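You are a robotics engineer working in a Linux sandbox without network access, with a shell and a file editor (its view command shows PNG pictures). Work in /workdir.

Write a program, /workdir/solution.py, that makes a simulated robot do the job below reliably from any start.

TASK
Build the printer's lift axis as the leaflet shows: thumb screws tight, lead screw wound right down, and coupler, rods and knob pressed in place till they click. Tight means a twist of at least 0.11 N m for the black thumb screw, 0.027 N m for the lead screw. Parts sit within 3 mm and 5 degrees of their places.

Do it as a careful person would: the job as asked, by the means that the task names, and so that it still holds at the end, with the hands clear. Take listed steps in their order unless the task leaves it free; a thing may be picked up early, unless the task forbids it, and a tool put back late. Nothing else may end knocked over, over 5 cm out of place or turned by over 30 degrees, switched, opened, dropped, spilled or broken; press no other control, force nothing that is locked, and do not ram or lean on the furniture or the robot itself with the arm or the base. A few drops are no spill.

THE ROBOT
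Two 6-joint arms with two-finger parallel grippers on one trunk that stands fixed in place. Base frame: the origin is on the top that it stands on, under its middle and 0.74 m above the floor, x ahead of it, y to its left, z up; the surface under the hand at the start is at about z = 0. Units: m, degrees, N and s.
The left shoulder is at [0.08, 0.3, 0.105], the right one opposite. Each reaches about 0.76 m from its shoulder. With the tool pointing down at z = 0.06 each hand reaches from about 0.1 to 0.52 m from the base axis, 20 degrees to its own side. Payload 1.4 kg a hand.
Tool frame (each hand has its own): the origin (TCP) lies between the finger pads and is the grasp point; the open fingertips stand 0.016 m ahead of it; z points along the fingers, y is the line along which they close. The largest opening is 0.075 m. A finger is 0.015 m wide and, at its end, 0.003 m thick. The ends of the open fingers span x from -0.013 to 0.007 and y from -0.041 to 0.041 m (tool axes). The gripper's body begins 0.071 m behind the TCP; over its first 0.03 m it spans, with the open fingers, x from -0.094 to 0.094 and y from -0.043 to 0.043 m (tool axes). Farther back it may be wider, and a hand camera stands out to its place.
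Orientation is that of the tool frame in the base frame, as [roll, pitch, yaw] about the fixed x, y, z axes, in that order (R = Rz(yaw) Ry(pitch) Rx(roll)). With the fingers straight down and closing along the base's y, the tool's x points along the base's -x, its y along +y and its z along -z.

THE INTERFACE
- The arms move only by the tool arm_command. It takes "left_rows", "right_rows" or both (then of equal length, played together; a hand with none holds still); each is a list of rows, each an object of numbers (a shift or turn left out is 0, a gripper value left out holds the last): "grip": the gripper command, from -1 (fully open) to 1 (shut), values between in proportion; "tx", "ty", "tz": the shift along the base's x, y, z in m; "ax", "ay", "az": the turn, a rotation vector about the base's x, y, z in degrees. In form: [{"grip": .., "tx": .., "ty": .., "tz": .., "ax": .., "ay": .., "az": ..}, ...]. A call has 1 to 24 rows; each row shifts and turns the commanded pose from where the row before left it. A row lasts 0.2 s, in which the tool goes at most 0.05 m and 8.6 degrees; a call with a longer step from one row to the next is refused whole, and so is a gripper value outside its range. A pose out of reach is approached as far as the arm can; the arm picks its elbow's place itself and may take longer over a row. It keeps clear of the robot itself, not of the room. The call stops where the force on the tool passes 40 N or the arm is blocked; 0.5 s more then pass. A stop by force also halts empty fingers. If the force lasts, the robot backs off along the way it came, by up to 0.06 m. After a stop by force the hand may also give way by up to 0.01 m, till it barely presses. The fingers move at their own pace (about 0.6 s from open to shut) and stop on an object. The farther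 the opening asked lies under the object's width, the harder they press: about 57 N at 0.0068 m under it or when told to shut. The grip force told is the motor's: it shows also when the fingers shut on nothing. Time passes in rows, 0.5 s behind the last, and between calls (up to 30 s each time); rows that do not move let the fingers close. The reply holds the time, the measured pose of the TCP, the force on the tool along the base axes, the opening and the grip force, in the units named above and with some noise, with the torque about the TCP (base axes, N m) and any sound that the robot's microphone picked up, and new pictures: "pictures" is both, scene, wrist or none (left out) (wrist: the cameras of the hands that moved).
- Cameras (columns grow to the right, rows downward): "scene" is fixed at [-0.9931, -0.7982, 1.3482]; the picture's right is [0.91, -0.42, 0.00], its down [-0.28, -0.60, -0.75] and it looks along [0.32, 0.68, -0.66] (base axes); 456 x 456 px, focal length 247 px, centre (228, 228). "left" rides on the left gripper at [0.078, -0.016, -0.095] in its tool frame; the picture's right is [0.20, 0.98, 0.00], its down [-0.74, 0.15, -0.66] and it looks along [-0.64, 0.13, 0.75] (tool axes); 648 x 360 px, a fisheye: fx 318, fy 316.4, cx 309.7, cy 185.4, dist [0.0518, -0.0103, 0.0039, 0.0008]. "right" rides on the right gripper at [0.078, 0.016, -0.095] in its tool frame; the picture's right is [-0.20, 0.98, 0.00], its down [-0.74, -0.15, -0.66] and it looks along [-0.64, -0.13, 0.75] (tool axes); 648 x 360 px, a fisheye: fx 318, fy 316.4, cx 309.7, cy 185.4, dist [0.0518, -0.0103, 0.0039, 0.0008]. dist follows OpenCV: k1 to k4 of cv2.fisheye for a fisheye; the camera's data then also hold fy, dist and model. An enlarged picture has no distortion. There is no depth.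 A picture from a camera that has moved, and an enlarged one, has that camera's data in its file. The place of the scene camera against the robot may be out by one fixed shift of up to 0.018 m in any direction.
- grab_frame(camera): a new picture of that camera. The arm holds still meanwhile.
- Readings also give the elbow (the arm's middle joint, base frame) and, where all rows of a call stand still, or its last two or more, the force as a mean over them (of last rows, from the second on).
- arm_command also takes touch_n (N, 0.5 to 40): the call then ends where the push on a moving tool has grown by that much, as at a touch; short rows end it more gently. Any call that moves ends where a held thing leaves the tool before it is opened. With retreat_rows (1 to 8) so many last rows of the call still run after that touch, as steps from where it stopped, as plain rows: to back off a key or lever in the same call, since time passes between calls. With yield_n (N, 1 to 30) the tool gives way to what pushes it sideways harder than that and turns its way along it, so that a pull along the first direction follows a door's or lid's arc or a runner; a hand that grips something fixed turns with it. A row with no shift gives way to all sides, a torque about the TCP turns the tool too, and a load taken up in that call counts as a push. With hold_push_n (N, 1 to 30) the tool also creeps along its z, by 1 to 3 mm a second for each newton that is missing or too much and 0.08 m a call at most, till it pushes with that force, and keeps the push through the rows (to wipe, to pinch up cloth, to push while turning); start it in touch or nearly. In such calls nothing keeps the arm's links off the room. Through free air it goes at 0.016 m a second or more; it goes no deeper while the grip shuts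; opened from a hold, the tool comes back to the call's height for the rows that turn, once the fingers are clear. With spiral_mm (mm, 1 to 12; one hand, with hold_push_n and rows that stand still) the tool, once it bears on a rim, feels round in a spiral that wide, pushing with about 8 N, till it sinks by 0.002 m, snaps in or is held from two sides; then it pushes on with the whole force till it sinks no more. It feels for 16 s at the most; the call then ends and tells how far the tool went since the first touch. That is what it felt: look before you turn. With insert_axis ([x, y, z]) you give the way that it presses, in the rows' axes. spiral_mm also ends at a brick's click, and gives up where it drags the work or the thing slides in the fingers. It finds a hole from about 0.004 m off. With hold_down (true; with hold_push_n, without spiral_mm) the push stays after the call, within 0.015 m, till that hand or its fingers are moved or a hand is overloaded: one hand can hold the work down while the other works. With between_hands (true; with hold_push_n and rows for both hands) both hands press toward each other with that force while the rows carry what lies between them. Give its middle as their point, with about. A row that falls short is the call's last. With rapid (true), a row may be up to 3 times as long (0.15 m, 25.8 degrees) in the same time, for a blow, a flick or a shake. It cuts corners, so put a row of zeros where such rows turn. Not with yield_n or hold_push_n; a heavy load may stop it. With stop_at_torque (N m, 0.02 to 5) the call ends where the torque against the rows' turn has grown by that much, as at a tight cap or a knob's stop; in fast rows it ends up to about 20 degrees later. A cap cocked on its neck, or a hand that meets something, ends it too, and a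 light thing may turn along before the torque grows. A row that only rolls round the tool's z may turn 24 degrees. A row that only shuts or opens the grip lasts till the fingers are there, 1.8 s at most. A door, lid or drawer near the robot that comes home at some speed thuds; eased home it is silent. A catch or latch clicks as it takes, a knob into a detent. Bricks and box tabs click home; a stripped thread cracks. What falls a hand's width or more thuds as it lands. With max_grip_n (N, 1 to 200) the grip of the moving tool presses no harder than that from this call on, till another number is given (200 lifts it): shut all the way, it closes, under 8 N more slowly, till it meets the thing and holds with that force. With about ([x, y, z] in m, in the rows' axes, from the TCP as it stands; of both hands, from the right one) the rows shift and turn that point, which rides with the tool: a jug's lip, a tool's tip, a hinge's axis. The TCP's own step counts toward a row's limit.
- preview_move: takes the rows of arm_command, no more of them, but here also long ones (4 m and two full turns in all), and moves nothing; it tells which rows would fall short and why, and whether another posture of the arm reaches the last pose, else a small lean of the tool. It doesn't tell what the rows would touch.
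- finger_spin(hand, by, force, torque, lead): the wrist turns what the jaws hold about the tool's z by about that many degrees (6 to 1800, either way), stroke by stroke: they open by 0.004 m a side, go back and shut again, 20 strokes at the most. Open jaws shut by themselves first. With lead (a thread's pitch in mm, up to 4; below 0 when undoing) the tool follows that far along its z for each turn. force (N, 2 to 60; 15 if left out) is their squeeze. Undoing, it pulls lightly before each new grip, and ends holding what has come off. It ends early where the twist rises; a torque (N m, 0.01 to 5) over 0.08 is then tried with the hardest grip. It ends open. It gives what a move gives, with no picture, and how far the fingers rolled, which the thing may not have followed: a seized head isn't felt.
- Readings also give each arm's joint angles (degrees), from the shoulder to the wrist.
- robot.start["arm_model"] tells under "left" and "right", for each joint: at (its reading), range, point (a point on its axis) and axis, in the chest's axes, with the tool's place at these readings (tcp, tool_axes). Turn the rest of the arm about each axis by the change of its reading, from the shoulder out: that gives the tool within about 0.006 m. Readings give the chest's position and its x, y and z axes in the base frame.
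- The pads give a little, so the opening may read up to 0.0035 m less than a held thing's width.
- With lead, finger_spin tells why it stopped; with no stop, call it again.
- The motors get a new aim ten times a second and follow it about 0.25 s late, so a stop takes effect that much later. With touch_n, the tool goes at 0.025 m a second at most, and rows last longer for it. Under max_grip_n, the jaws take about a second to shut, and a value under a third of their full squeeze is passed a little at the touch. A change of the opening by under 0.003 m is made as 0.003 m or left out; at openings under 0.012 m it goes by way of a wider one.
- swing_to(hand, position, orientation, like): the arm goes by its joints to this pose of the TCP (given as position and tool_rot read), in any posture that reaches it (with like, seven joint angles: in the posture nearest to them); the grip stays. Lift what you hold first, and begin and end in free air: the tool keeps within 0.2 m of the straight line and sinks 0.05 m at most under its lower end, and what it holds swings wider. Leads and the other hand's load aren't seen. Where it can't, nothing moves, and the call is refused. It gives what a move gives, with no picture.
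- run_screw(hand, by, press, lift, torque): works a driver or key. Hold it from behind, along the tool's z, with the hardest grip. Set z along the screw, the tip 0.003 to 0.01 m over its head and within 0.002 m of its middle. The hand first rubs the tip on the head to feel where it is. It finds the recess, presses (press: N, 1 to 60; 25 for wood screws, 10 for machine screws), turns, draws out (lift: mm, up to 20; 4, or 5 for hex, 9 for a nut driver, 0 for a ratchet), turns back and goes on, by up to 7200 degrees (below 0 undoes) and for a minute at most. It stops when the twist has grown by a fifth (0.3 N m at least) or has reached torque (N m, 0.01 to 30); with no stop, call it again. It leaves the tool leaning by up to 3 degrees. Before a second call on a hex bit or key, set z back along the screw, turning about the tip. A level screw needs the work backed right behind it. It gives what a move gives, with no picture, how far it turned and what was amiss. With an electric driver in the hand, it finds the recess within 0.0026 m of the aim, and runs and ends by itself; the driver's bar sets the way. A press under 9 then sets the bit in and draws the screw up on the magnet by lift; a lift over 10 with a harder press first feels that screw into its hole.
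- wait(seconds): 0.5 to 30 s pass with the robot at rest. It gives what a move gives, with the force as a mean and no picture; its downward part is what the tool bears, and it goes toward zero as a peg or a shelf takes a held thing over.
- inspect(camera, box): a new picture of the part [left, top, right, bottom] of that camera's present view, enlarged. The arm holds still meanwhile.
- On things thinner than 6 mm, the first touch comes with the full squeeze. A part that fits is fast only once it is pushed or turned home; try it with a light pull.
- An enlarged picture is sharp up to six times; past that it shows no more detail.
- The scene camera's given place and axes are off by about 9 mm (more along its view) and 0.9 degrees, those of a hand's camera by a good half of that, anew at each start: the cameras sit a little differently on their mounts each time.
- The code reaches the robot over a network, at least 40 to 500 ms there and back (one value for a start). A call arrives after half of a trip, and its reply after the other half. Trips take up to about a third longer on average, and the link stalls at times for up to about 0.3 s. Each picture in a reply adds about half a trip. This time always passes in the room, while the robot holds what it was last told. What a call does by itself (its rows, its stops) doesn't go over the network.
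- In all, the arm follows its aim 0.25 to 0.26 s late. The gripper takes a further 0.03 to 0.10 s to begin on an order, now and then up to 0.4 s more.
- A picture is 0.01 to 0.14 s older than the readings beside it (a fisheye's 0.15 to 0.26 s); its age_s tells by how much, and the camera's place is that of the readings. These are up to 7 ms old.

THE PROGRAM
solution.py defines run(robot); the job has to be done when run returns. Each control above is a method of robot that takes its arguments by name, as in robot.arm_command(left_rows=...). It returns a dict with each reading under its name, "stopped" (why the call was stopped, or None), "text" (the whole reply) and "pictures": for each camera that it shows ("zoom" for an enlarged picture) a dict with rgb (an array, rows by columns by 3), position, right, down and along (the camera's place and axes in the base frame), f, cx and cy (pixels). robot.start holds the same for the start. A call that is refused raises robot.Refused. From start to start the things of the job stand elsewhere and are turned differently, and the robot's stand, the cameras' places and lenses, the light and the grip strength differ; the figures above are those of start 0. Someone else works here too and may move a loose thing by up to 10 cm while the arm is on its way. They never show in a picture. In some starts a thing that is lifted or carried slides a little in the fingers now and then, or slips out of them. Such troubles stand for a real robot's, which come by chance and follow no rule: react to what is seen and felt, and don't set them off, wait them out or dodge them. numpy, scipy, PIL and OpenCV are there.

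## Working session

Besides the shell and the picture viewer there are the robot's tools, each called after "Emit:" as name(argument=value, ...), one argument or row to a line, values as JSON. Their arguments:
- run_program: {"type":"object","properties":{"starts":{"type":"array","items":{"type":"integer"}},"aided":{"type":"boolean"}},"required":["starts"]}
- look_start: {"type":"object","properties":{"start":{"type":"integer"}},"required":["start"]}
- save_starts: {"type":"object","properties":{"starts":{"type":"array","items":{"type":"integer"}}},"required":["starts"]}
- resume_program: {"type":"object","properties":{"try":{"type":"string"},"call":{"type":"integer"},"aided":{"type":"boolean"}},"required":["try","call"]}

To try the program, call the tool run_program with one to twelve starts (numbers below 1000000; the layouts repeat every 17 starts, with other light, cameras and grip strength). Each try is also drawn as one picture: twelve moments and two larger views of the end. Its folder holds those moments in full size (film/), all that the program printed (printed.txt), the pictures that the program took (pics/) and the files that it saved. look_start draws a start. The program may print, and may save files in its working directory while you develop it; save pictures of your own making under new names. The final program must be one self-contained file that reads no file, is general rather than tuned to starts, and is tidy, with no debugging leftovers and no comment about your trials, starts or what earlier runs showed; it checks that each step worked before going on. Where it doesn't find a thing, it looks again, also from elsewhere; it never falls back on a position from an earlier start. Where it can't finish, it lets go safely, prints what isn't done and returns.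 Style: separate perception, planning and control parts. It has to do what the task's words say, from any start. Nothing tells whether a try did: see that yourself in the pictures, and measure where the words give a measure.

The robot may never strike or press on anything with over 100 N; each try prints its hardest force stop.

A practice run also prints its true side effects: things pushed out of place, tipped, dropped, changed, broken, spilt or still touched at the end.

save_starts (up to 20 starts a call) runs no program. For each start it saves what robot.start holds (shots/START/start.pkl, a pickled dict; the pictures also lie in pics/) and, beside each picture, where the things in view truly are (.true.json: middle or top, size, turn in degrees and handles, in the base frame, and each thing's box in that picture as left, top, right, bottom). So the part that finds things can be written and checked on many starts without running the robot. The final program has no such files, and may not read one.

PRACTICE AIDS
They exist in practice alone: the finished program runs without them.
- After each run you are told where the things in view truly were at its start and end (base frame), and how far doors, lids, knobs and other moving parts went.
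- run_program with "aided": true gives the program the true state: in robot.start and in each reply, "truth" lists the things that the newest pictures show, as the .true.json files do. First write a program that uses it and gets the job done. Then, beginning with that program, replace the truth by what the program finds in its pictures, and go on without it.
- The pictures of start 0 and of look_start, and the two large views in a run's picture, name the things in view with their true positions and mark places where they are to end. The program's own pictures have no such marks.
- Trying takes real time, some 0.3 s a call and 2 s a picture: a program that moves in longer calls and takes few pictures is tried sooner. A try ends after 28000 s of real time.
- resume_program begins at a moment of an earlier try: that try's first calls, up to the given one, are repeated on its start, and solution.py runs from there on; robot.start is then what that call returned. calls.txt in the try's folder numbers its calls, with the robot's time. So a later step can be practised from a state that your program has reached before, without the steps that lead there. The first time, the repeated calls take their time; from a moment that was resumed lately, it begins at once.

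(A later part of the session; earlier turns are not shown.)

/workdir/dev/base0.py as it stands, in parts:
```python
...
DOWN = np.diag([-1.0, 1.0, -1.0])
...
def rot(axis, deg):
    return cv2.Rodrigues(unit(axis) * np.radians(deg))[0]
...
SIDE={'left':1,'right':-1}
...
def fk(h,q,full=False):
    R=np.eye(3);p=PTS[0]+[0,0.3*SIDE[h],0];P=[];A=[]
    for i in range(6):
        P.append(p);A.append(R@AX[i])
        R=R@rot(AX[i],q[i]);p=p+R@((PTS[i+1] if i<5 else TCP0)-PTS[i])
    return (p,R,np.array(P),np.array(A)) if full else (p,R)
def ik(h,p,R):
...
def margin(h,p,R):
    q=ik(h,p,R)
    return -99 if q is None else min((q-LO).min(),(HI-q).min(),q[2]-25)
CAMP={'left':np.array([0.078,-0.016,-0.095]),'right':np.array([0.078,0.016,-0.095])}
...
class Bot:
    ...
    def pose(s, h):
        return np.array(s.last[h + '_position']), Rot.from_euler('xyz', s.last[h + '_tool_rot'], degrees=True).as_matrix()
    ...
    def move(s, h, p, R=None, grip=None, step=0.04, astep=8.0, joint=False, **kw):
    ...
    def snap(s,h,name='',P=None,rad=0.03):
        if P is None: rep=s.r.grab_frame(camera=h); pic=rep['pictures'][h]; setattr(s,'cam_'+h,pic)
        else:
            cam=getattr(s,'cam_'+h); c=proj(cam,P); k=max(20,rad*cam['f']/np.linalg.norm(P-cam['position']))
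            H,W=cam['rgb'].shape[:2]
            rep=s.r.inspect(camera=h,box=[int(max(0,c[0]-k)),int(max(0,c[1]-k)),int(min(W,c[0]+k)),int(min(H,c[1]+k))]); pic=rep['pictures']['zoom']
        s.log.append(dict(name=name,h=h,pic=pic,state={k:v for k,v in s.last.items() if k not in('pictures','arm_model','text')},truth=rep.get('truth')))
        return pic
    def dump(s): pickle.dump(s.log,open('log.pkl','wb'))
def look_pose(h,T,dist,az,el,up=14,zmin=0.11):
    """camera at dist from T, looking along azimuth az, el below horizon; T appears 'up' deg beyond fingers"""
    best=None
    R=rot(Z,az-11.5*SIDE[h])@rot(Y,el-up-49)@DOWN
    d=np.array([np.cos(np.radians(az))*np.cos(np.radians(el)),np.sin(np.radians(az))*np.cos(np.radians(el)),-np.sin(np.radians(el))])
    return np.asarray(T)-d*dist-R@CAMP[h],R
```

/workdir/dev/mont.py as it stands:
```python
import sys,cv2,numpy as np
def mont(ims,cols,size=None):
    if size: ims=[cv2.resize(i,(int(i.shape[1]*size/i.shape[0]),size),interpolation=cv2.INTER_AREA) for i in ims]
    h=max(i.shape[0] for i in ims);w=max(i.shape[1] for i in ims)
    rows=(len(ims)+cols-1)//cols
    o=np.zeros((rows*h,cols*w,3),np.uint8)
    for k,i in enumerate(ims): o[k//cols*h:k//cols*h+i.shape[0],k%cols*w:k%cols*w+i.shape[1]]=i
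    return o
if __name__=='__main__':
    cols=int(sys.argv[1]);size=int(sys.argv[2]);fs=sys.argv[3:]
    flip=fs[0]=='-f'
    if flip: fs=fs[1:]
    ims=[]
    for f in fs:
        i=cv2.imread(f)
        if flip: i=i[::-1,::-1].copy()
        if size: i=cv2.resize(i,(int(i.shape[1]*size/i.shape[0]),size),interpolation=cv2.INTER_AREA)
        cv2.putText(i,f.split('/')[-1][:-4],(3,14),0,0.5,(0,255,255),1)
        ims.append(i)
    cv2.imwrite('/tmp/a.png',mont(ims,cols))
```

View /tmp/b.png

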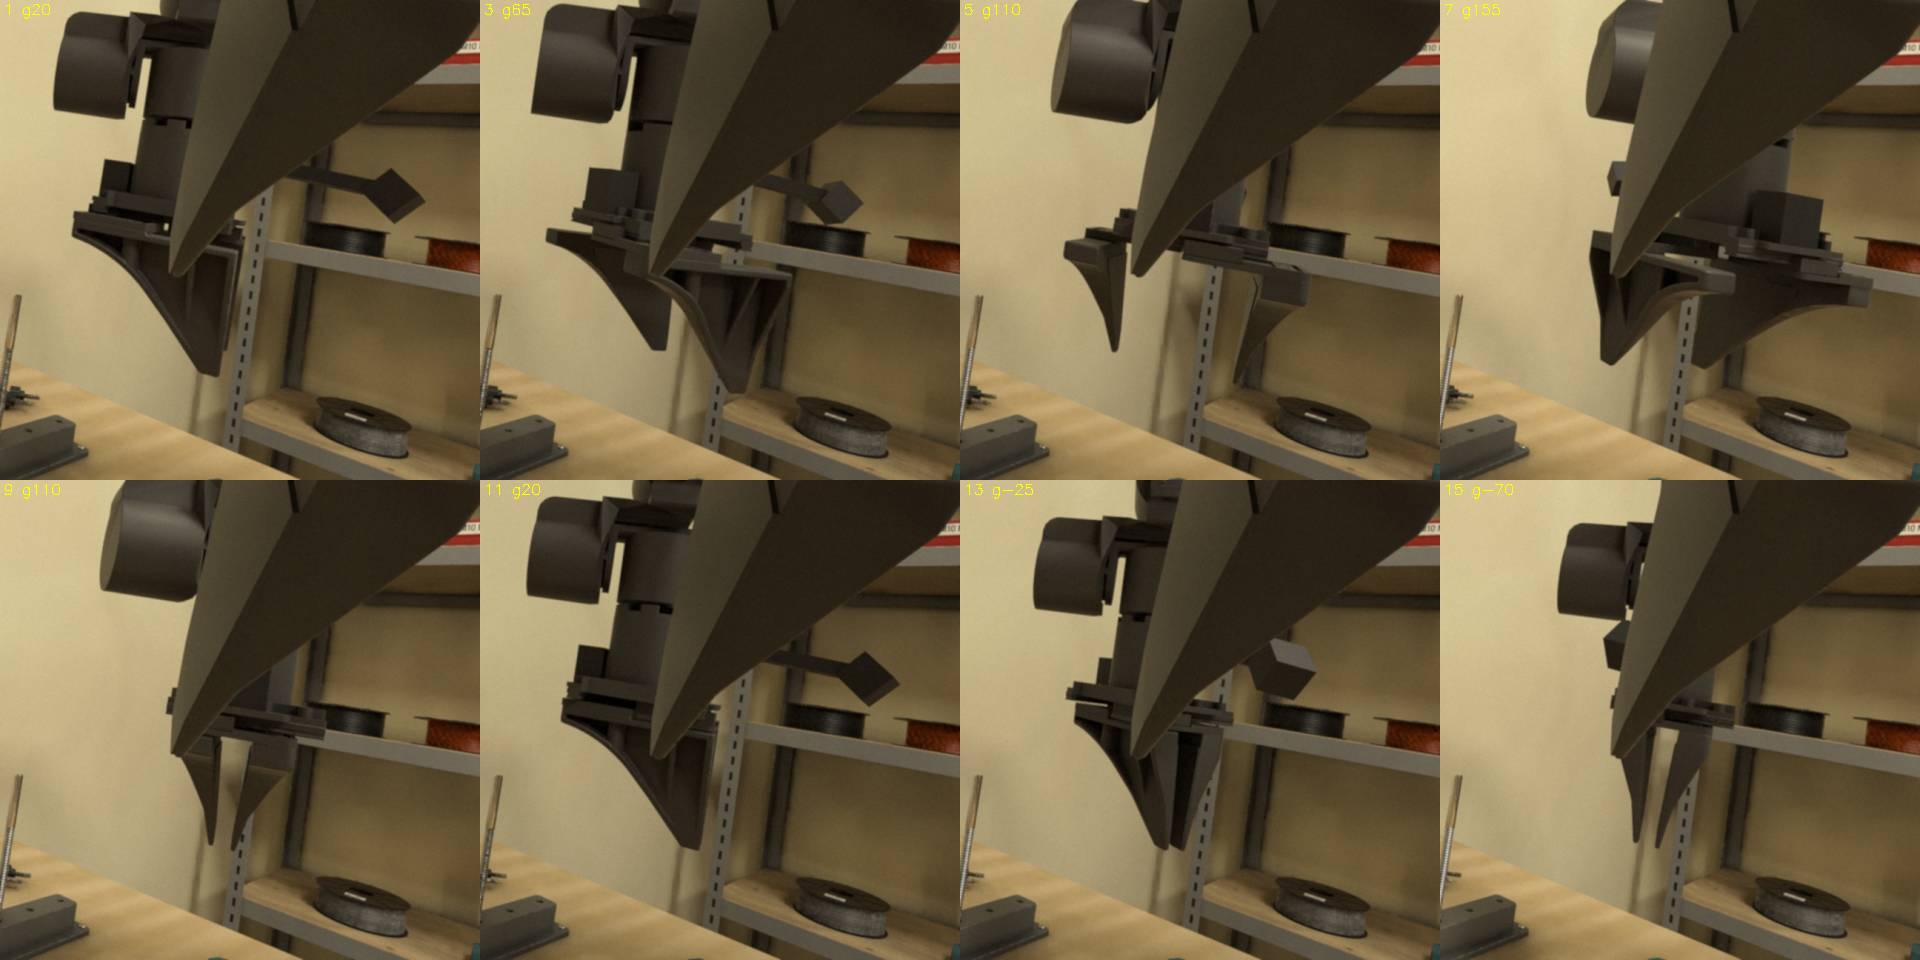

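View /tmp/a.png

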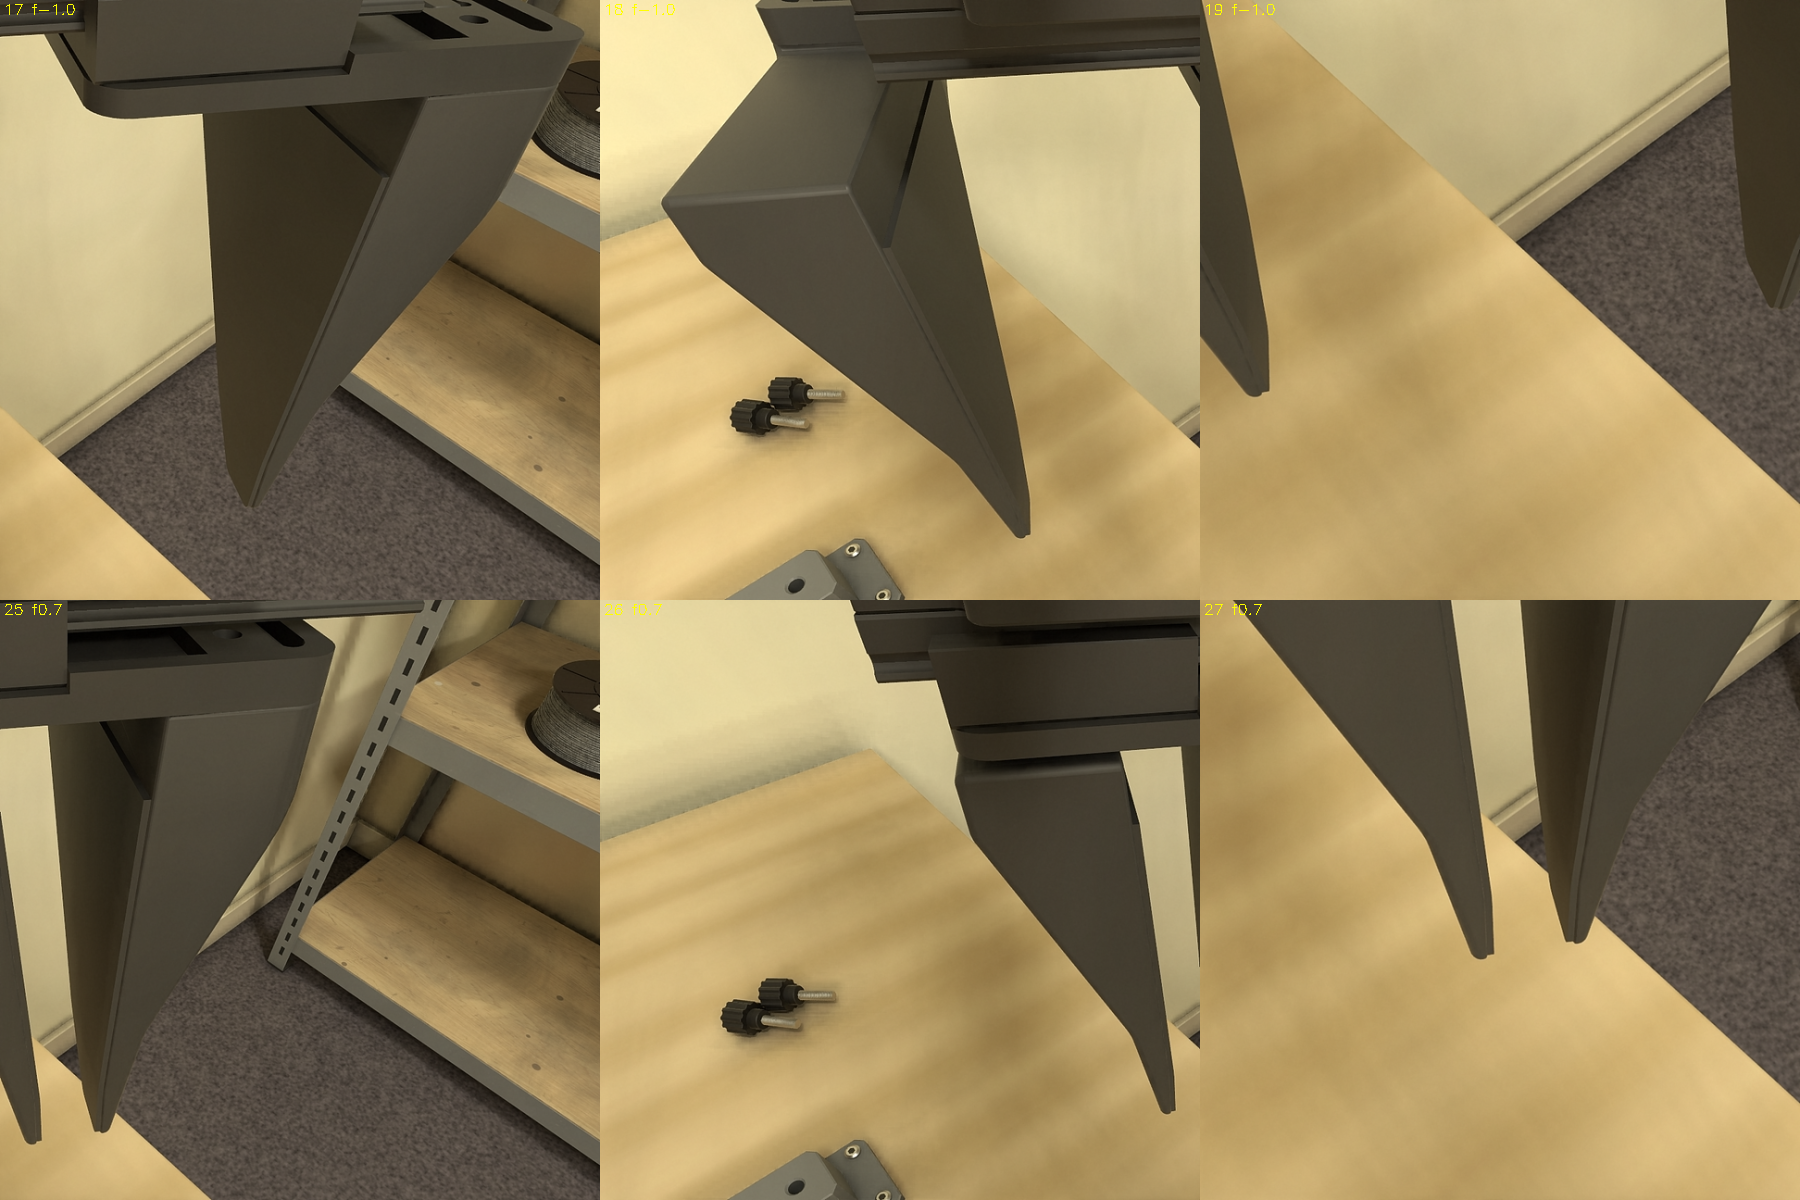

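```bash
mkdir -p /workdir/dev/src; cd /workdir; cat > dev/src/a_geometry.py <<'E'
"""Builds the printer's lift axis with two arms, guided by the wrist cameras.

Parts of the program: geometry, models of the parts and the robot, perception,
planning, control, and the steps of the leaflet. Lengths are in m, angles in degrees.
"""
import itertools

import cv2
import numpy as np
from scipy.spatial.transform import Rotation

# ======================================================================================
# Geometry
# ======================================================================================

MM = 0.001
X, Y, Z = np.eye(3)


def unit(v):
    v = np.asarray(v, float)
    return v / np.maximum(np.linalg.norm(v, axis=-1, keepdims=True), 1e-12)


def norm(v):
    return float(np.linalg.norm(v))


def wrap(angle, period=360.0):
    return (angle + period / 2) % period - period / 2


def heading(v):
    return float(np.degrees(np.arctan2(v[1], v[0])))


def angle_between(a, b):
    return float(np.degrees(np.arccos(np.clip(unit(a) @ unit(b), -1, 1))))


def frame(rotation=None, origin=None):
    T = np.eye(4)
    if rotation is not None:
        T[:3, :3] = rotation
    if origin is not None:
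        T[:3, 3] = origin
    return T


def shift(x=0.0, y=0.0, z=0.0):
    return frame(origin=(x, y, z))


def turn(axis, angle):
    return frame(cv2.Rodrigues(unit(axis) * np.radians(angle))[0])


def inverse(T):
    return frame(T[:3, :3].T, -T[:3, :3].T @ T[:3, 3])


def apply(T, points):
    return np.asarray(points, float) @ T[:3, :3].T + T[:3, 3]


def from_twist(d):
    """A frame from a shift and a rotation vector in radians."""
    return frame(cv2.Rodrigues(np.asarray(d[3:6], float))[0], d[:3])


def to_twist(T):
    R = T[:3, :3]
    w = np.array([R[2, 1] - R[1, 2], R[0, 2] - R[2, 0], R[1, 0] - R[0, 1]]) / 2
    cos = (R[0, 0] + R[1, 1] + R[2, 2] - 1) / 2
    if cos < -0.9:
        w = Rotation.from_matrix(R).as_rotvec()
    else:
        sin = np.sqrt(w @ w)
        w = w * (np.arctan2(sin, cos) / sin if sin > 1e-9 else 1.0)
    return np.concatenate([T[:3, 3], w])


def skew(v):
    return np.array([[0, -v[2], v[1]], [v[2], 0, -v[0]], [-v[1], v[0], 0.0]])


def adjoint(T):
    """Carries a twist from the axes of T into those of its parent."""
    A = np.zeros((6, 6))
    A[:3, :3] = A[3:, 3:] = T[:3, :3]
    A[:3, 3:] = skew(T[:3, 3]) @ T[:3, :3]
    return A


def spread(shifts, turns):
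    """Covariance of a twist from its standard deviations in mm and degrees."""
    return np.diag(np.concatenate([np.broadcast_to(shifts, 3) * MM,
                                   np.radians(np.broadcast_to(turns, 3))]) ** 2)


def on_table(x, y, yaw=0.0, z=0.0):
    return shift(x, y, z) @ turn(Z, yaw)


def yaw_of(T):
    return heading(T[:3, 0])


def lean_of(T):
    return angle_between(T[:3, 2], Z)
E
cat > dev/src/b_shapes.py <<'E'


# ======================================================================================
# Models of the parts
# ======================================================================================

class Solid:
    """A convex upright prism or cylinder; its sizes are given in mm."""

    def __init__(self, outline, z0, z1, colour, holes=(), bevel=0.4, edges=True):
        self.circle = np.array(outline, float) * MM if np.ndim(outline) == 1 else None
        self.outline = self.polygon(outline)
        self.holes = [(self.polygon(h), np.ndim(h) == 1) for h in holes]
        self.z0, self.z1, self.bevel = z0 * MM, z1 * MM, bevel * MM
        self.colour, self.has_edges = colour, edges
        sides = np.roll(self.outline, -1, 0) - self.outline
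        self.outward = unit(np.c_[sides[:, 1], -sides[:, 0], np.zeros(len(sides))])
        self.normals = np.vstack([self.outward, Z, -Z])
        self.offsets = np.r_[(self.outward[:, :2] * self.outline).sum(1), self.z1, -self.z0]

    @staticmethod
    def polygon(outline):
        if np.ndim(outline) == 2:
            return np.array(outline, float) * MM
        a = np.linspace(0, 2 * np.pi, 28, endpoint=False)
        return (np.array(outline[:2]) + outline[2] * np.c_[np.cos(a), np.sin(a)]) * MM

    def cast(self, eye, rays):
        """Distance along each ray to the solid (inf for a miss) and the face that is hit."""
        return cast_convex(self.normals, self.offsets, eye, rays)

    def in_hole(self, points):
        inside = np.zeros(len(points), bool)
        for hole, _ in self.holes:
            sides = np.roll(hole, -1, 0) - hole
            d = points[:, None, :2] - hole
            inside |= (sides[:, 0] * d[..., 1] - sides[:, 1] * d[..., 0] > 0).all(1)
        return inside

    def edges(self, eye, spacing):
        """Points and tangents on the edges that face the eye."""
        found = []
        top, bottom, cut = eye[2] > self.z1, eye[2] < self.z0, self.bevel / 2
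        for z, seen in ((self.z1 - cut, top), (self.z0 + cut, bottom)):
            if self.circle is not None:
                p, t = along_circle(self.circle[:2], self.circle[2] - cut, z, spacing)
            else:
                p, t = along_polygon(self.outline, z, spacing)
                p -= cut * np.cross(t, Z)
            keep = seen | ((np.cross(t, Z) * (eye - p)).sum(1) > 0)
            found.append((p[keep], t[keep]))
        if self.circle is not None:
            to_eye = eye[:2] - self.circle[:2]
            half = np.arccos(min(1.0, self.circle[2] / max(norm(to_eye), 1e-6)))
            a = np.arctan2(to_eye[1], to_eye[0]) + np.array([-half, half])
            corners = self.circle[:2] + self.circle[2] * np.c_[np.cos(a), np.sin(a)]
        else:
            facing = self.outward @ eye > self.offsets[:-2]
            corners = self.outline[facing != np.roll(facing, 1)]
        found += [along_line(np.r_[c, self.z0], np.r_[c, self.z1], spacing) for c in corners]
        for hole, is_round in self.holes if top else ():
            if is_round:
                centre = hole.mean(0)
                found.append(along_circle(centre, norm(hole[0] - centre), self.z1 - cut, spacing))
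            else:
                found.append(along_polygon(hole, self.z1 - cut, spacing))
        return np.vstack([f[0] for f in found]), np.vstack([f[1] for f in found])


def cast_convex(normals, offsets, eye, rays):
    slope = rays @ normals.T
    t = (offsets - normals @ eye) / np.where(np.abs(slope) < 1e-9, 1e-9, slope)
    entering = np.where(slope < 0, t, -np.inf)
    enter, leave = entering.max(1), np.where(slope >= 0, t, np.inf).min(1)
    return np.where((enter < leave) & (enter > 0), enter, np.inf), entering.argmax(1)


def along_line(a, b, spacing):
    n = max(1, int(round(norm(b - a) / spacing)))
    return a + np.outer((np.arange(n) + 0.5) / n, b - a), np.tile(unit(b - a), (n, 1))


def along_polygon(corners, z, spacing):
    lines = [along_line(np.r_[a, z], np.r_[b, z], spacing)
             for a, b in zip(corners, np.roll(corners, -1, 0))]
    return np.vstack([line[0] for line in lines]), np.vstack([line[1] for line in lines])


def along_circle(centre, radius, z, spacing):
    n = max(16, int(2 * np.pi * radius / spacing))
    a = (np.arange(n) + 0.5) * 2 * np.pi / n
    points = np.c_[centre[0] + radius * np.cos(a), centre[1] + radius * np.sin(a), np.full(n, z)]
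    return points, np.c_[-np.sin(a), np.cos(a), np.zeros(n)]


def octagon(length, width, corner):
    a, b, c = length / 2, width / 2, corner
    return [(a, c - b), (a, b - c), (a - c, b), (c - a, b),
            (-a, b - c), (-a, c - b), (c - a, -b), (a - c, -b)]


def disc(diameter, x=0.0, y=0.0):
    return (x, y, diameter / 2)
E
cat > dev/src/d_edges.py <<'E'


# ======================================================================================
# Perception
# ======================================================================================

class View:
    """A picture with its lens; points are given in the camera's own axes."""

    def __init__(self, picture, table_tint):
        self.rgb = np.ascontiguousarray(picture['rgb'])
        self.height, self.width = self.rgb.shape[:2]
        self.focal = np.array([picture['f'], picture.get('fy', picture['f'])], float)
        self.centre = np.array([picture['cx'], picture['cy']], float) - 0.5
        self.dist = picture.get('dist') if picture.get('model') == 'fisheye' else None
        self.table_tint = table_tint
        self.smooth = cv2.GaussianBlur(self.rgb.astype(np.float32), (0, 0), 0.8)

    def bend(self, angle):
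        k, a2 = self.dist, angle * angle
        return angle * (1 + a2 * (k[0] + a2 * (k[1] + a2 * (k[2] + a2 * k[3]))))

    def project(self, points):
        points = np.asarray(points, float)
        if self.dist is None:
            return self.centre + self.focal * points[..., :2] / np.maximum(points[..., 2:], 1e-4)
        r = np.maximum(np.linalg.norm(points[..., :2], axis=-1, keepdims=True), 1e-9)
        return self.centre + self.focal * points[..., :2] / r * self.bend(np.arctan2(r, points[..., 2:]))

    def rays(self, pixels):
        xy = (np.asarray(pixels, float) - self.centre) / self.focal
        if self.dist is None:
            return unit(np.concatenate([xy, np.ones_like(xy[..., :1])], -1))
        r = np.maximum(np.linalg.norm(xy, axis=-1, keepdims=True), 1e-9)
        angle = r.copy()
        for _ in range(6):
            angle = angle * r / self.bend(angle)
        return np.concatenate([xy / r * np.sin(angle), np.cos(angle)], -1)

    def holds(self, pixels, border=3):
        return ((pixels >= border) & (pixels < np.array([self.width, self.height]) - 1 - border)).all(-1)

    def sample(self, pixels):
        pixels = pixels.astype(np.float32)
        return cv2.remap(self.smooth, pixels[..., 0], pixels[..., 1], cv2.INTER_LINEAR,
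                         borderMode=cv2.BORDER_REPLICATE)

    def tones(self, rgb):
        """Redness and blueness against the table's wood, and the logarithm of brightness."""
        return tones_of(rgb) - np.r_[self.table_tint, 0.0]


def tones_of(rgb):
    log = np.log(np.asarray(rgb, np.float32) + 4)
    return np.stack([log[..., 0] - log[..., 1], log[..., 2] - log[..., 1], log.mean(-1)], -1)


def step(value, width):
    return 0.5 + 0.5 * np.tanh(value / width)


def likeness(colour, tones):
    """How well the tones suit a material, from 0 to 1."""
    red, blue = tones[..., 0], tones[..., 1]
    if colour == 'teal':
        return step(-0.42 - red, 0.12) * step(0.72 - blue, 0.1)
    if colour in ('orange', 'red'):
        return step(red - 0.36, 0.12)
    if colour == 'blue':
        return step(blue - 0.62, 0.15)
    if colour == 'gold':
        return step(-0.25 - blue, 0.12) * step(0.4 - red, 0.1)
    if colour in ('dark', 'white', 'alloy'):
        return step(red + 0.42, 0.1) * step(0.25 - red, 0.1) * step(blue + 0.2, 0.1) * step(0.7 - blue, 0.1)
    return np.ones(red.shape, np.float32)


VIVID = ('teal', 'orange', 'red', 'blue', 'gold')


class Outline:
    """Samples on a model's visible edges, with the material on either side of each."""

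    def __init__(self, points, tangents, before, after, weight):
        self.points, self.tangents, self.weight = points, tangents, weight
        self.before, self.after = before, after

    def select(self, keep):
        return Outline(self.points[keep], self.tangents[keep], self.before[keep],
                       self.after[keep], self.weight[keep])


def trace(bodies, rays):
    """Distance, material and face normal that each ray from the camera meets first."""
    depth, normal = np.full(len(rays), np.inf), np.zeros((len(rays), 3))
    material = np.full(len(rays), '', dtype='U8')
    for solids, T in bodies:
        eye, local = inverse(T)[:3, 3], rays @ T[:3, :3]
        for solid in solids:
            t, face = solid.cast(eye, local)
            near = t < depth
            if near.any():
                depth[near], material[near] = t[near], solid.colour
                normal[near] = solid.normals[face[near]] @ T[:3, :3].T
                if solid.holes:
                    on_top = np.flatnonzero(near & (face == len(solid.normals) - 2))
                    material[on_top[solid.in_hole(eye + t[on_top, None] * local[on_top])]] = 'hole'
    return depth, material, normal


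def visible_outline(solids, T, spacing, others=(), screens=()):
    """The edges of a part at T. Others are known bodies; nothing in front of screens counts."""
    eye = inverse(T)[:3, 3]
    points, tangents = [], []
    for solid in solids:
        if solid.has_edges:
            p, t = solid.edges(eye, spacing)
            distance = np.linalg.norm(p - eye, axis=1)
            seen = np.ones(len(p), bool)
            for other in solids:
                if other is not solid:
                    seen &= other.cast(eye, unit(p - eye))[0] > distance - 0.9 * MM
            points.append(p[seen])
            tangents.append(t[seen])
    points, tangents = np.vstack(points), np.vstack(tangents)
    P = apply(T, points)
    distance = np.linalg.norm(P, axis=1)
    across = unit(np.cross(P, tangents @ T[:3, :3].T)) * 0.7 * MM
    seen = np.ones(len(P), bool)
    for side in (-1, 1):
        rays = unit(P + side * across)
        seen &= trace(others, rays)[0] > distance - 3 * MM
        seen &= trace(screens, unit(P + 2 * side * across))[0] > distance + 4 * MM
    _, before, n0 = trace([(solids, T), *others], unit(P - across))
    _, after, n1 = trace([(solids, T), *others], unit(P + across))
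    crease = before == after
    seen &= ~(crease & (((n0 * n1).sum(1) > 0.8) | (before == '') | (before == 'hole')))
    weight = np.where(crease, 0.35, np.where((before == 'hole') | (after == 'hole'), 0.5, 1.0))
    return Outline(points, tangents, before, after, weight).select(seen)


def edge_scores(view, outline, pixels, normals, reach):
    """For each sample, how much each place along its normal looks like its edge."""
    pitch = max(1.0, reach / 24)
    offsets = np.arange(-int(reach / pitch) - 3, int(reach / pitch) + 4) * pitch
    lines = pixels[:, None] + offsets[:, None] * normals[:, None]
    along = normals[:, None, ::-1] * [-2.0, 2.0]
    rgb = (view.sample(lines) + view.sample(lines + along) + view.sample(lines - along)) / 3
    log = np.log(rgb + 25)
    slope = np.sqrt(((log[:, 4:-2] - log[:, 2:-4]) ** 2).mean(-1))
    tones = view.tones(rgb)
    before, after = tones[:, :-6], tones[:, 6:]
    gate = np.ones(slope.shape, np.float32)
    for own, other, inner, outer in ((outline.before, outline.after, before, after),
                                     (outline.after, outline.before, after, before)):
        for colour in set(own) - {'', 'hole'}:
            rows = own == colour
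            gate[rows] *= 0.04 + 0.96 * likeness(colour, inner[rows])
            rows = rows & (other != colour) & (other != 'hole')
            contrast = inner[rows] - outer[rows]
            if colour in VIVID:
                gate[rows] *= 1 - 0.9 * likeness(colour, outer[rows])
            elif colour == 'dark':
                plain = ~np.isin(other[rows], VIVID)[:, None]
                gate[rows] *= np.where(plain, 0.03 + 0.97 * step(-0.1 - contrast[..., 2], 0.1), 1)
            elif colour in ('white', 'alloy'):
                bare = (other[rows] == '')[:, None]
                gate[rows] *= np.where(bare, 0.25 + 0.75 * step(contrast[..., 1] - 0.03, 0.04), 1)
    peak = np.zeros(slope.shape, bool)
    peak[:, 1:-1] = (slope[:, 1:-1] >= slope[:, :-2]) & (slope[:, 1:-1] > slope[:, 2:])
    bend = np.ones_like(slope)
    bend[:, 1:-1] = np.maximum(2 * slope[:, 1:-1] - slope[:, :-2] - slope[:, 2:], 1e-6)
    places = np.tile(offsets[3:-3], (len(slope), 1))
    places[:, 1:-1] += pitch * np.clip((slope[:, 2:] - slope[:, :-2]) / (2 * bend[:, 1:-1]), -0.5, 0.5)
    score = peak * gate * slope ** 2 / (slope ** 2 + 0.06 ** 2) * np.minimum(1, 0.5 + 2 * slope)
    return places, score * view.holds(lines[:, 3:-3], 1), pitch


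def edge_motion(view, outline, T):
    """Pixels and normals of the samples, and how a twist of the part moves them along these."""
    P = apply(T, outline.points)
    pixels = view.project(P)
    gradient = np.stack([(view.project(P + 1e-5 * e) - pixels) / 1e-5 for e in np.eye(3)], -1)
    across = unit(np.cross(P, outline.tangents @ T[:3, :3].T))
    direction = np.einsum('nij,nj->ni', gradient, outline.tangents @ T[:3, :3].T)
    normals = unit(direction[:, ::-1] * [-1, 1])
    normals *= np.sign(np.einsum('ni,nij,nj->n', normals, gradient, across))[:, None]
    g = np.einsum('ni,nij->nj', normals, gradient) @ T[:3, :3]
    usable = view.holds(pixels) & (P[:, 2] > 0.02) & (np.linalg.norm(direction, axis=1) * P[:, 2] > 0.15 * view.focal[0])
    return pixels, normals, np.c_[g, np.cross(outline.points, g)], usable


class Fit:
    """A part's pose in the camera, the information on its twist, and the share of edges found."""

    def __init__(self, pose, information, support, samples):
        self.pose, self.information, self.support, self.samples = pose, information, support, samples


def fit_edges(view, outline_at, guess, covariance, search=True):
    """Moves a model from its guessed pose until its edges lie on those of the picture."""
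    T, rng = guess, np.random.default_rng(0)
    prior = np.linalg.inv(covariance)
    failed = Fit(guess, np.zeros((6, 6)), 0.0, 0)
    reach = None
    for _ in range(6):
        outline = outline_at(T)
        pixels, normals, J, usable = edge_motion(view, outline, T)
        if usable.sum() < 12:
            return failed
        outline, pixels, normals, J = outline.select(usable), pixels[usable], normals[usable], J[usable]
        scale = view.focal[0] / norm(apply(T, outline.points.mean(0)))
        fine = max(0.6, 0.2 * MM * scale)
        first = reach is None
        if first:
            reach = float(np.clip(2.5 * np.sqrt(((J @ covariance) * J).sum(1)).mean(), 5 * fine, 150))
        last = not first and reach <= 5 * fine
        places, score, pitch = edge_scores(view, outline, pixels, normals, reach)
        offset = to_twist(inverse(guess) @ T)
        blur = max(fine, reach / 10)
        starts = [np.zeros(6)]
        if search and first:
            starts += best_twists(places, score, pitch, outline.weight, J, covariance, blur, rng)
        results = [settle(places, score, outline.weight, J, prior, offset, d,
                          (2 * blur, blur, blur, max(fine, blur / 2)), fine) for d in starts]
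        d, _, information, support = max(results, key=lambda r: r[1])
        T = T @ from_twist(d)
        if last:
            break
        reach = max(5 * fine, reach / 3)
    return Fit(T, information, support, len(J))


def best_twists(places, score, pitch, weight, J, covariance, blur, rng):
    """The most promising of many random twists."""
    width = 2 * int(1.2 * blur / pitch) + 1
    field = cv2.blur(cv2.dilate(score.astype(np.float32), np.ones((1, width))), (width, 1))
    field[:, [0, -1]] = 0
    rows = np.arange(len(J))[::max(1, len(J) // 150)]
    draws = rng.standard_normal((3000, 6))
    twists = draws @ np.linalg.cholesky(covariance).T
    columns = np.clip(np.rint(twists @ J[rows].T / pitch).astype(int) + score.shape[1] // 2, 0, score.shape[1] - 1)
    merit = field[rows, columns] @ weight[rows] / weight[rows].sum() - 0.002 * (draws ** 2).sum(1)
    return list(twists[np.argsort(-merit)[:8]])


def settle(places, score, weight, J, prior, offset, d, widths, fine):
    """Alternates between choosing an edge for each sample and solving for the twist."""
    rows = np.arange(len(J))
    share = min(1.0, 14 / weight.sum())
    for width in (*widths, widths[-1]):
        pull = score * np.exp(-0.5 * ((places - (J @ d)[:, None]) / width) ** 2)
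        best = pull.argmax(1)
        strength = pull[rows, best]
        w = weight * strength / (strength + 0.15) * share / (0.6 * fine) ** 2
        information = J.T @ (J * w[:, None])
        d = np.linalg.solve(information + prior, J.T @ (w * places[rows, best]) - prior @ offset)
    merit = strength @ weight / weight.sum() - 0.002 * (d + offset) @ prior @ (d + offset)
    hit = (score * (np.abs(places - (J @ d)[:, None]) < 2 * fine)).max(1) > 0.12
    return d, merit, information, float(hit @ weight / weight.sum())
E
cat > dev/lib.py <<'E'
import glob as _g, os as _o, pickle, time, json, sys
for _f in sorted(_g.glob('/workdir/dev/src/*.py')):
    exec(compile(open(_f).read(), _f, 'exec'))
np.set_printoptions(precision=4, suppress=True, linewidth=200)
from mont import mont
def load(n): return pickle.load(open(_g.glob('/workdir/runs/%s*/log.pkl'%n)[0],'rb'))
def cam_pose(p): return frame(Rotation.from_matrix(np.array([p['right'],p['down'],p['along']]).T).as_matrix(),p['position'])
def tool_pose(s,h): return frame(Rotation.from_euler('xyz',s[h+'_tool_rot'],degrees=True).as_matrix(),s[h+'_position'])
def tint0(rgb):
    t=tones_of(cv2.blur(rgb,(5,5)))[::4,::4].reshape(-1,3)
    m=(t[:,0]>0.05)&(t[:,0]<0.45)&(t[:,1]<-0.25)&(t[:,1]>-0.8)&(t[:,2]>3.8)
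    return np.median(t[m,:2],0) if m.sum()>50 else np.array([0.22,-0.45])
def draw(img,view,outline,T,col=(0,255,0),k=1):
    for p in view.project(apply(T,outline.points)):
        if np.abs(p).max()<5000: cv2.circle(img,(int(round(((p[0]+.5)*k-.5)*8)),int(round(((p[1]+.5)*k-.5)*8))),8,col,-1,cv2.LINE_AA,3)
    return img
def show(ims,cols,size=None,flip=True,name='/tmp/a.png'):
    cv2.imwrite(name,mont([np.ascontiguousarray(i[::-1,::-1,::-1] if flip else i[...,::-1]) for i in ims],cols,size))
E
cat > /tmp/t.py <<'E'
import sys; sys.path.insert(0,'/workdir/dev')
from lib import *
L=load('005')
def foot(p):
    return [Solid(octagon(150,86,p['pc']),0,p['pz'],'dark',bevel=p['b']),
      Solid(octagon(p['bl'],p['bw'],p['bc']),p['pz'],p['bz'],'teal',holes=[octagon(p['kl'],p['kl'],p['kc']),disc(p['hd'],p['hx']),disc(p['hd'],-p['hx'])],bevel=p['b'])]+\
      [Solid(disc(p['pd'],0,s*p['py']),p['pz'],p['pt'],'teal',holes=[disc(p['ph'],0,s*p['py'])],bevel=p['b']) for s in(1,-1)]
p=dict(pc=5,pz=5,b=0.5,bl=116,bw=54,bc=9,bz=25,kl=44,kc=4,hd=11.5,hx=42,pd=13,py=31,pt=45,ph=6)
S=foot(p);ims=[]
for i in (7,8,12):
    l=L[i];v=View(l['pic'],tint0(L[7]['pic']['rgb']))
    T=inverse(cam_pose(l['pic']))@on_table(0.156,0.019,-165)
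    t=time.time();f=fit_edges(v,lambda T:visible_outline(S,T,0.003),T,spread([10,10,6],[3,3,3]));print(time.time()-t,f.support,f.samples,to_twist(inverse(T)@f.pose))
    im=v.rgb.copy();draw(im,v,visible_outline(S,f.pose,0.002),f.pose);ims.append(im)
show(ims[1:],2,900)
E
python3 /tmp/t.py
```

```text
0.05204486846923828 0.774361457450672 541 [ 0.0009  0.0185  0.0099  0.0508  0.0382 -0.0592]
0.054778099060058594 0.5932162325863113 542 [-0.0007  0.0197  0.01    0.0668  0.0485 -0.0422]
0.04562735557556152 0.47663169369123853 509 [-0.0047  0.0204  0.0162  0.1471  0.0571  0.0064]
```

View /tmp/a.png

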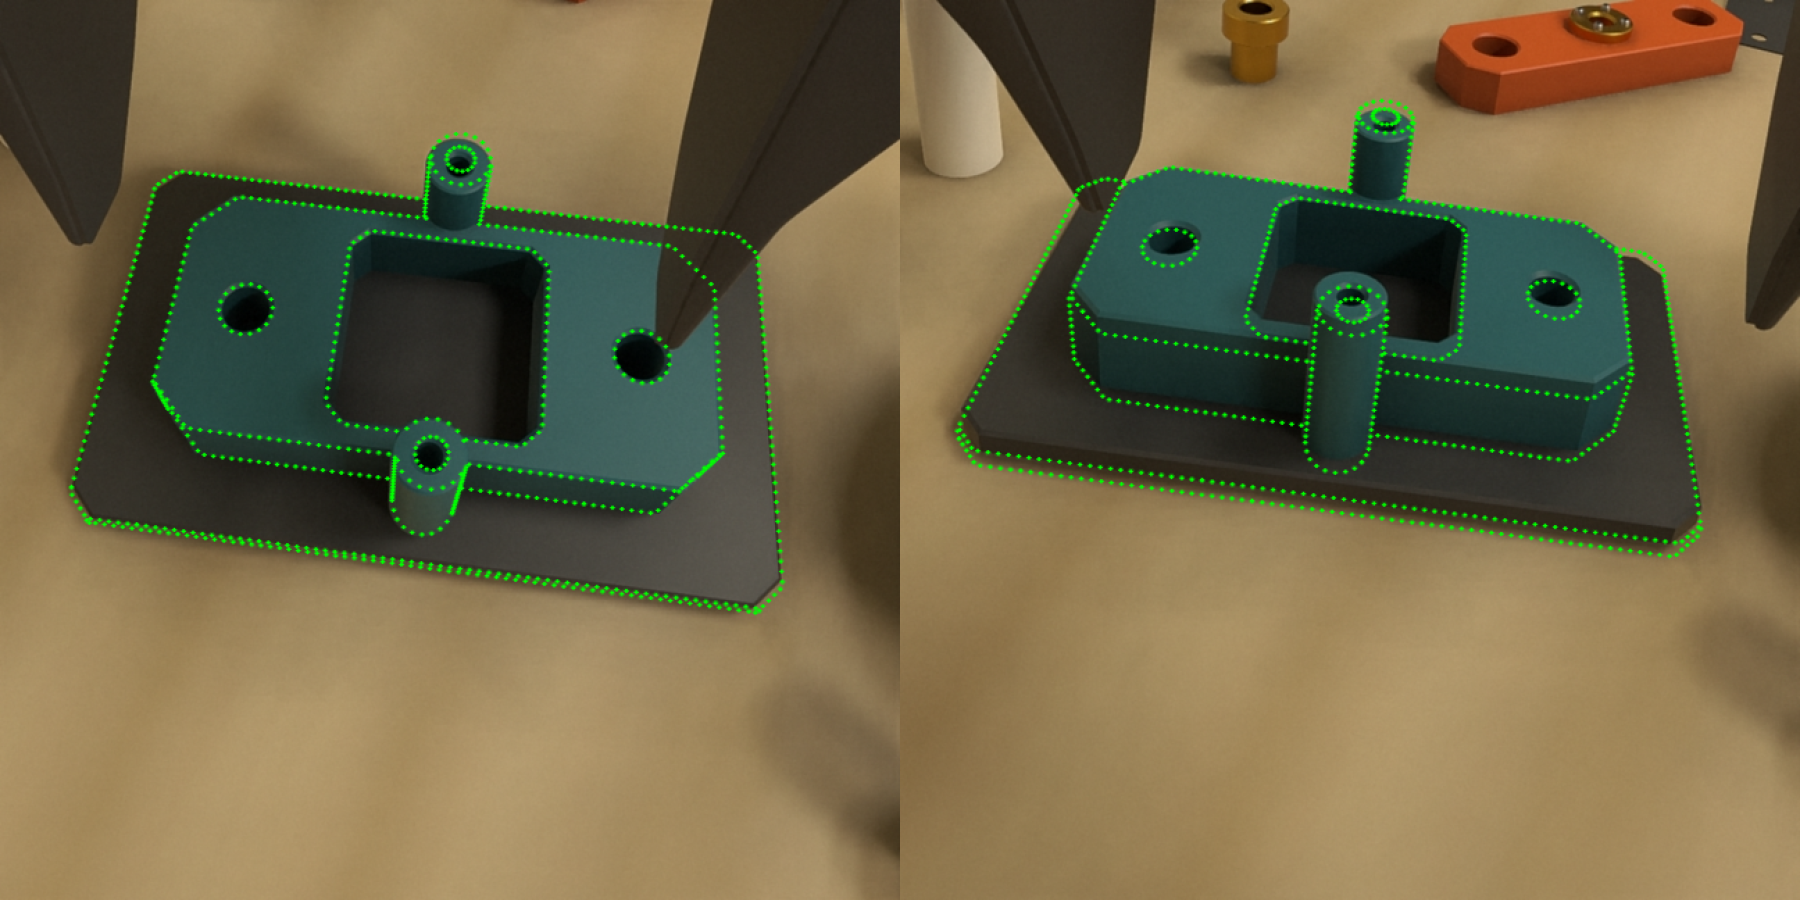

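```bash
cd /workdir; cat > solution.py <<'E'
import sys; sys.path.insert(0,'/workdir/dev')
from base0 import *
def run(robot):
    b = Bot(robot); t0=time.time(); rng=np.random.default_rng(1)
    F=[t for t in robot.start['truth'] if t['name']=='axis foot'][0]; T=np.array(F['centre'])
    for h in SIDE:
        p,R=b.pose(h)
        b.move(h,[p[0],p[1],0.14],rot(Y,-3)@DOWN)
        b.move(h,[p[0]-0.01,p[1],0.22],rot(Y,-20)@DOWN)
        b.move(h,[0.28,p[1],0.22],rot(Y,-15)@DOWN)
    for h in SIDE:
        b.snap(h,'full0'); cam=getattr(b,'cam_'+h); p,R=b.pose(h)
        rel={k:R.T@cam[k] for k in('right','down','along')}; rel['position']=R.T@(cam['position']-p)
        n=0
        while n<26:
            az=np.degrees(np.arctan2(T[1]-0.3*SIDE[h],T[0]-0.06))+rng.uniform(-100,100)
            p,R=look_pose(h,T,rng.uniform(0.2,0.3),az,rng.uniform(35,80),rng.uniform(8,20))
            R2=rot(rng.normal(size=3),rng.uniform(0,12))@R; p=p+R@CAMP[h]-R2@CAMP[h]; R=R2
            if margin(h,p,R)<4 or p[2]<0.115 or p[0]>0.29 or (p+R@CAMP[h])[0]>0.34 or (p+R@CAMP[h])[0]<0.08 or (p+R@CAMP[h])[2]<0.12: continue
            for rep in range(2 if n%4==0 else 1):
                if rep:
                    q=ik(h,p,R); dq=np.sign(q-qprev)*3
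                    b.move(h,*fk(h,q+dq),joint=True)
                else: qprev=b.q(h)
                b.move(h,p,R,joint=True); b.rows(h,[{}])
                pp,RR=b.pose(h)
                c=dict(cam); c.update({k:RR@rel[k] for k in rel}); c['position']=c['position']+pp; setattr(b,'cam_'+h,c)
                try: b.snap(h,'foot',T,0.105); b.log[-1]['qcmd']=ik(h,p,R)
                except robot.Refused as e: print(e)
            n+=1
        b.move(h,[0.25,0.33*SIDE[h],0.22],rot(Y,-15)@DOWN,joint=True)
    b.dump(); print('wall',time.time()-t0,len(b.log))
E
```

```text
(no output)
```

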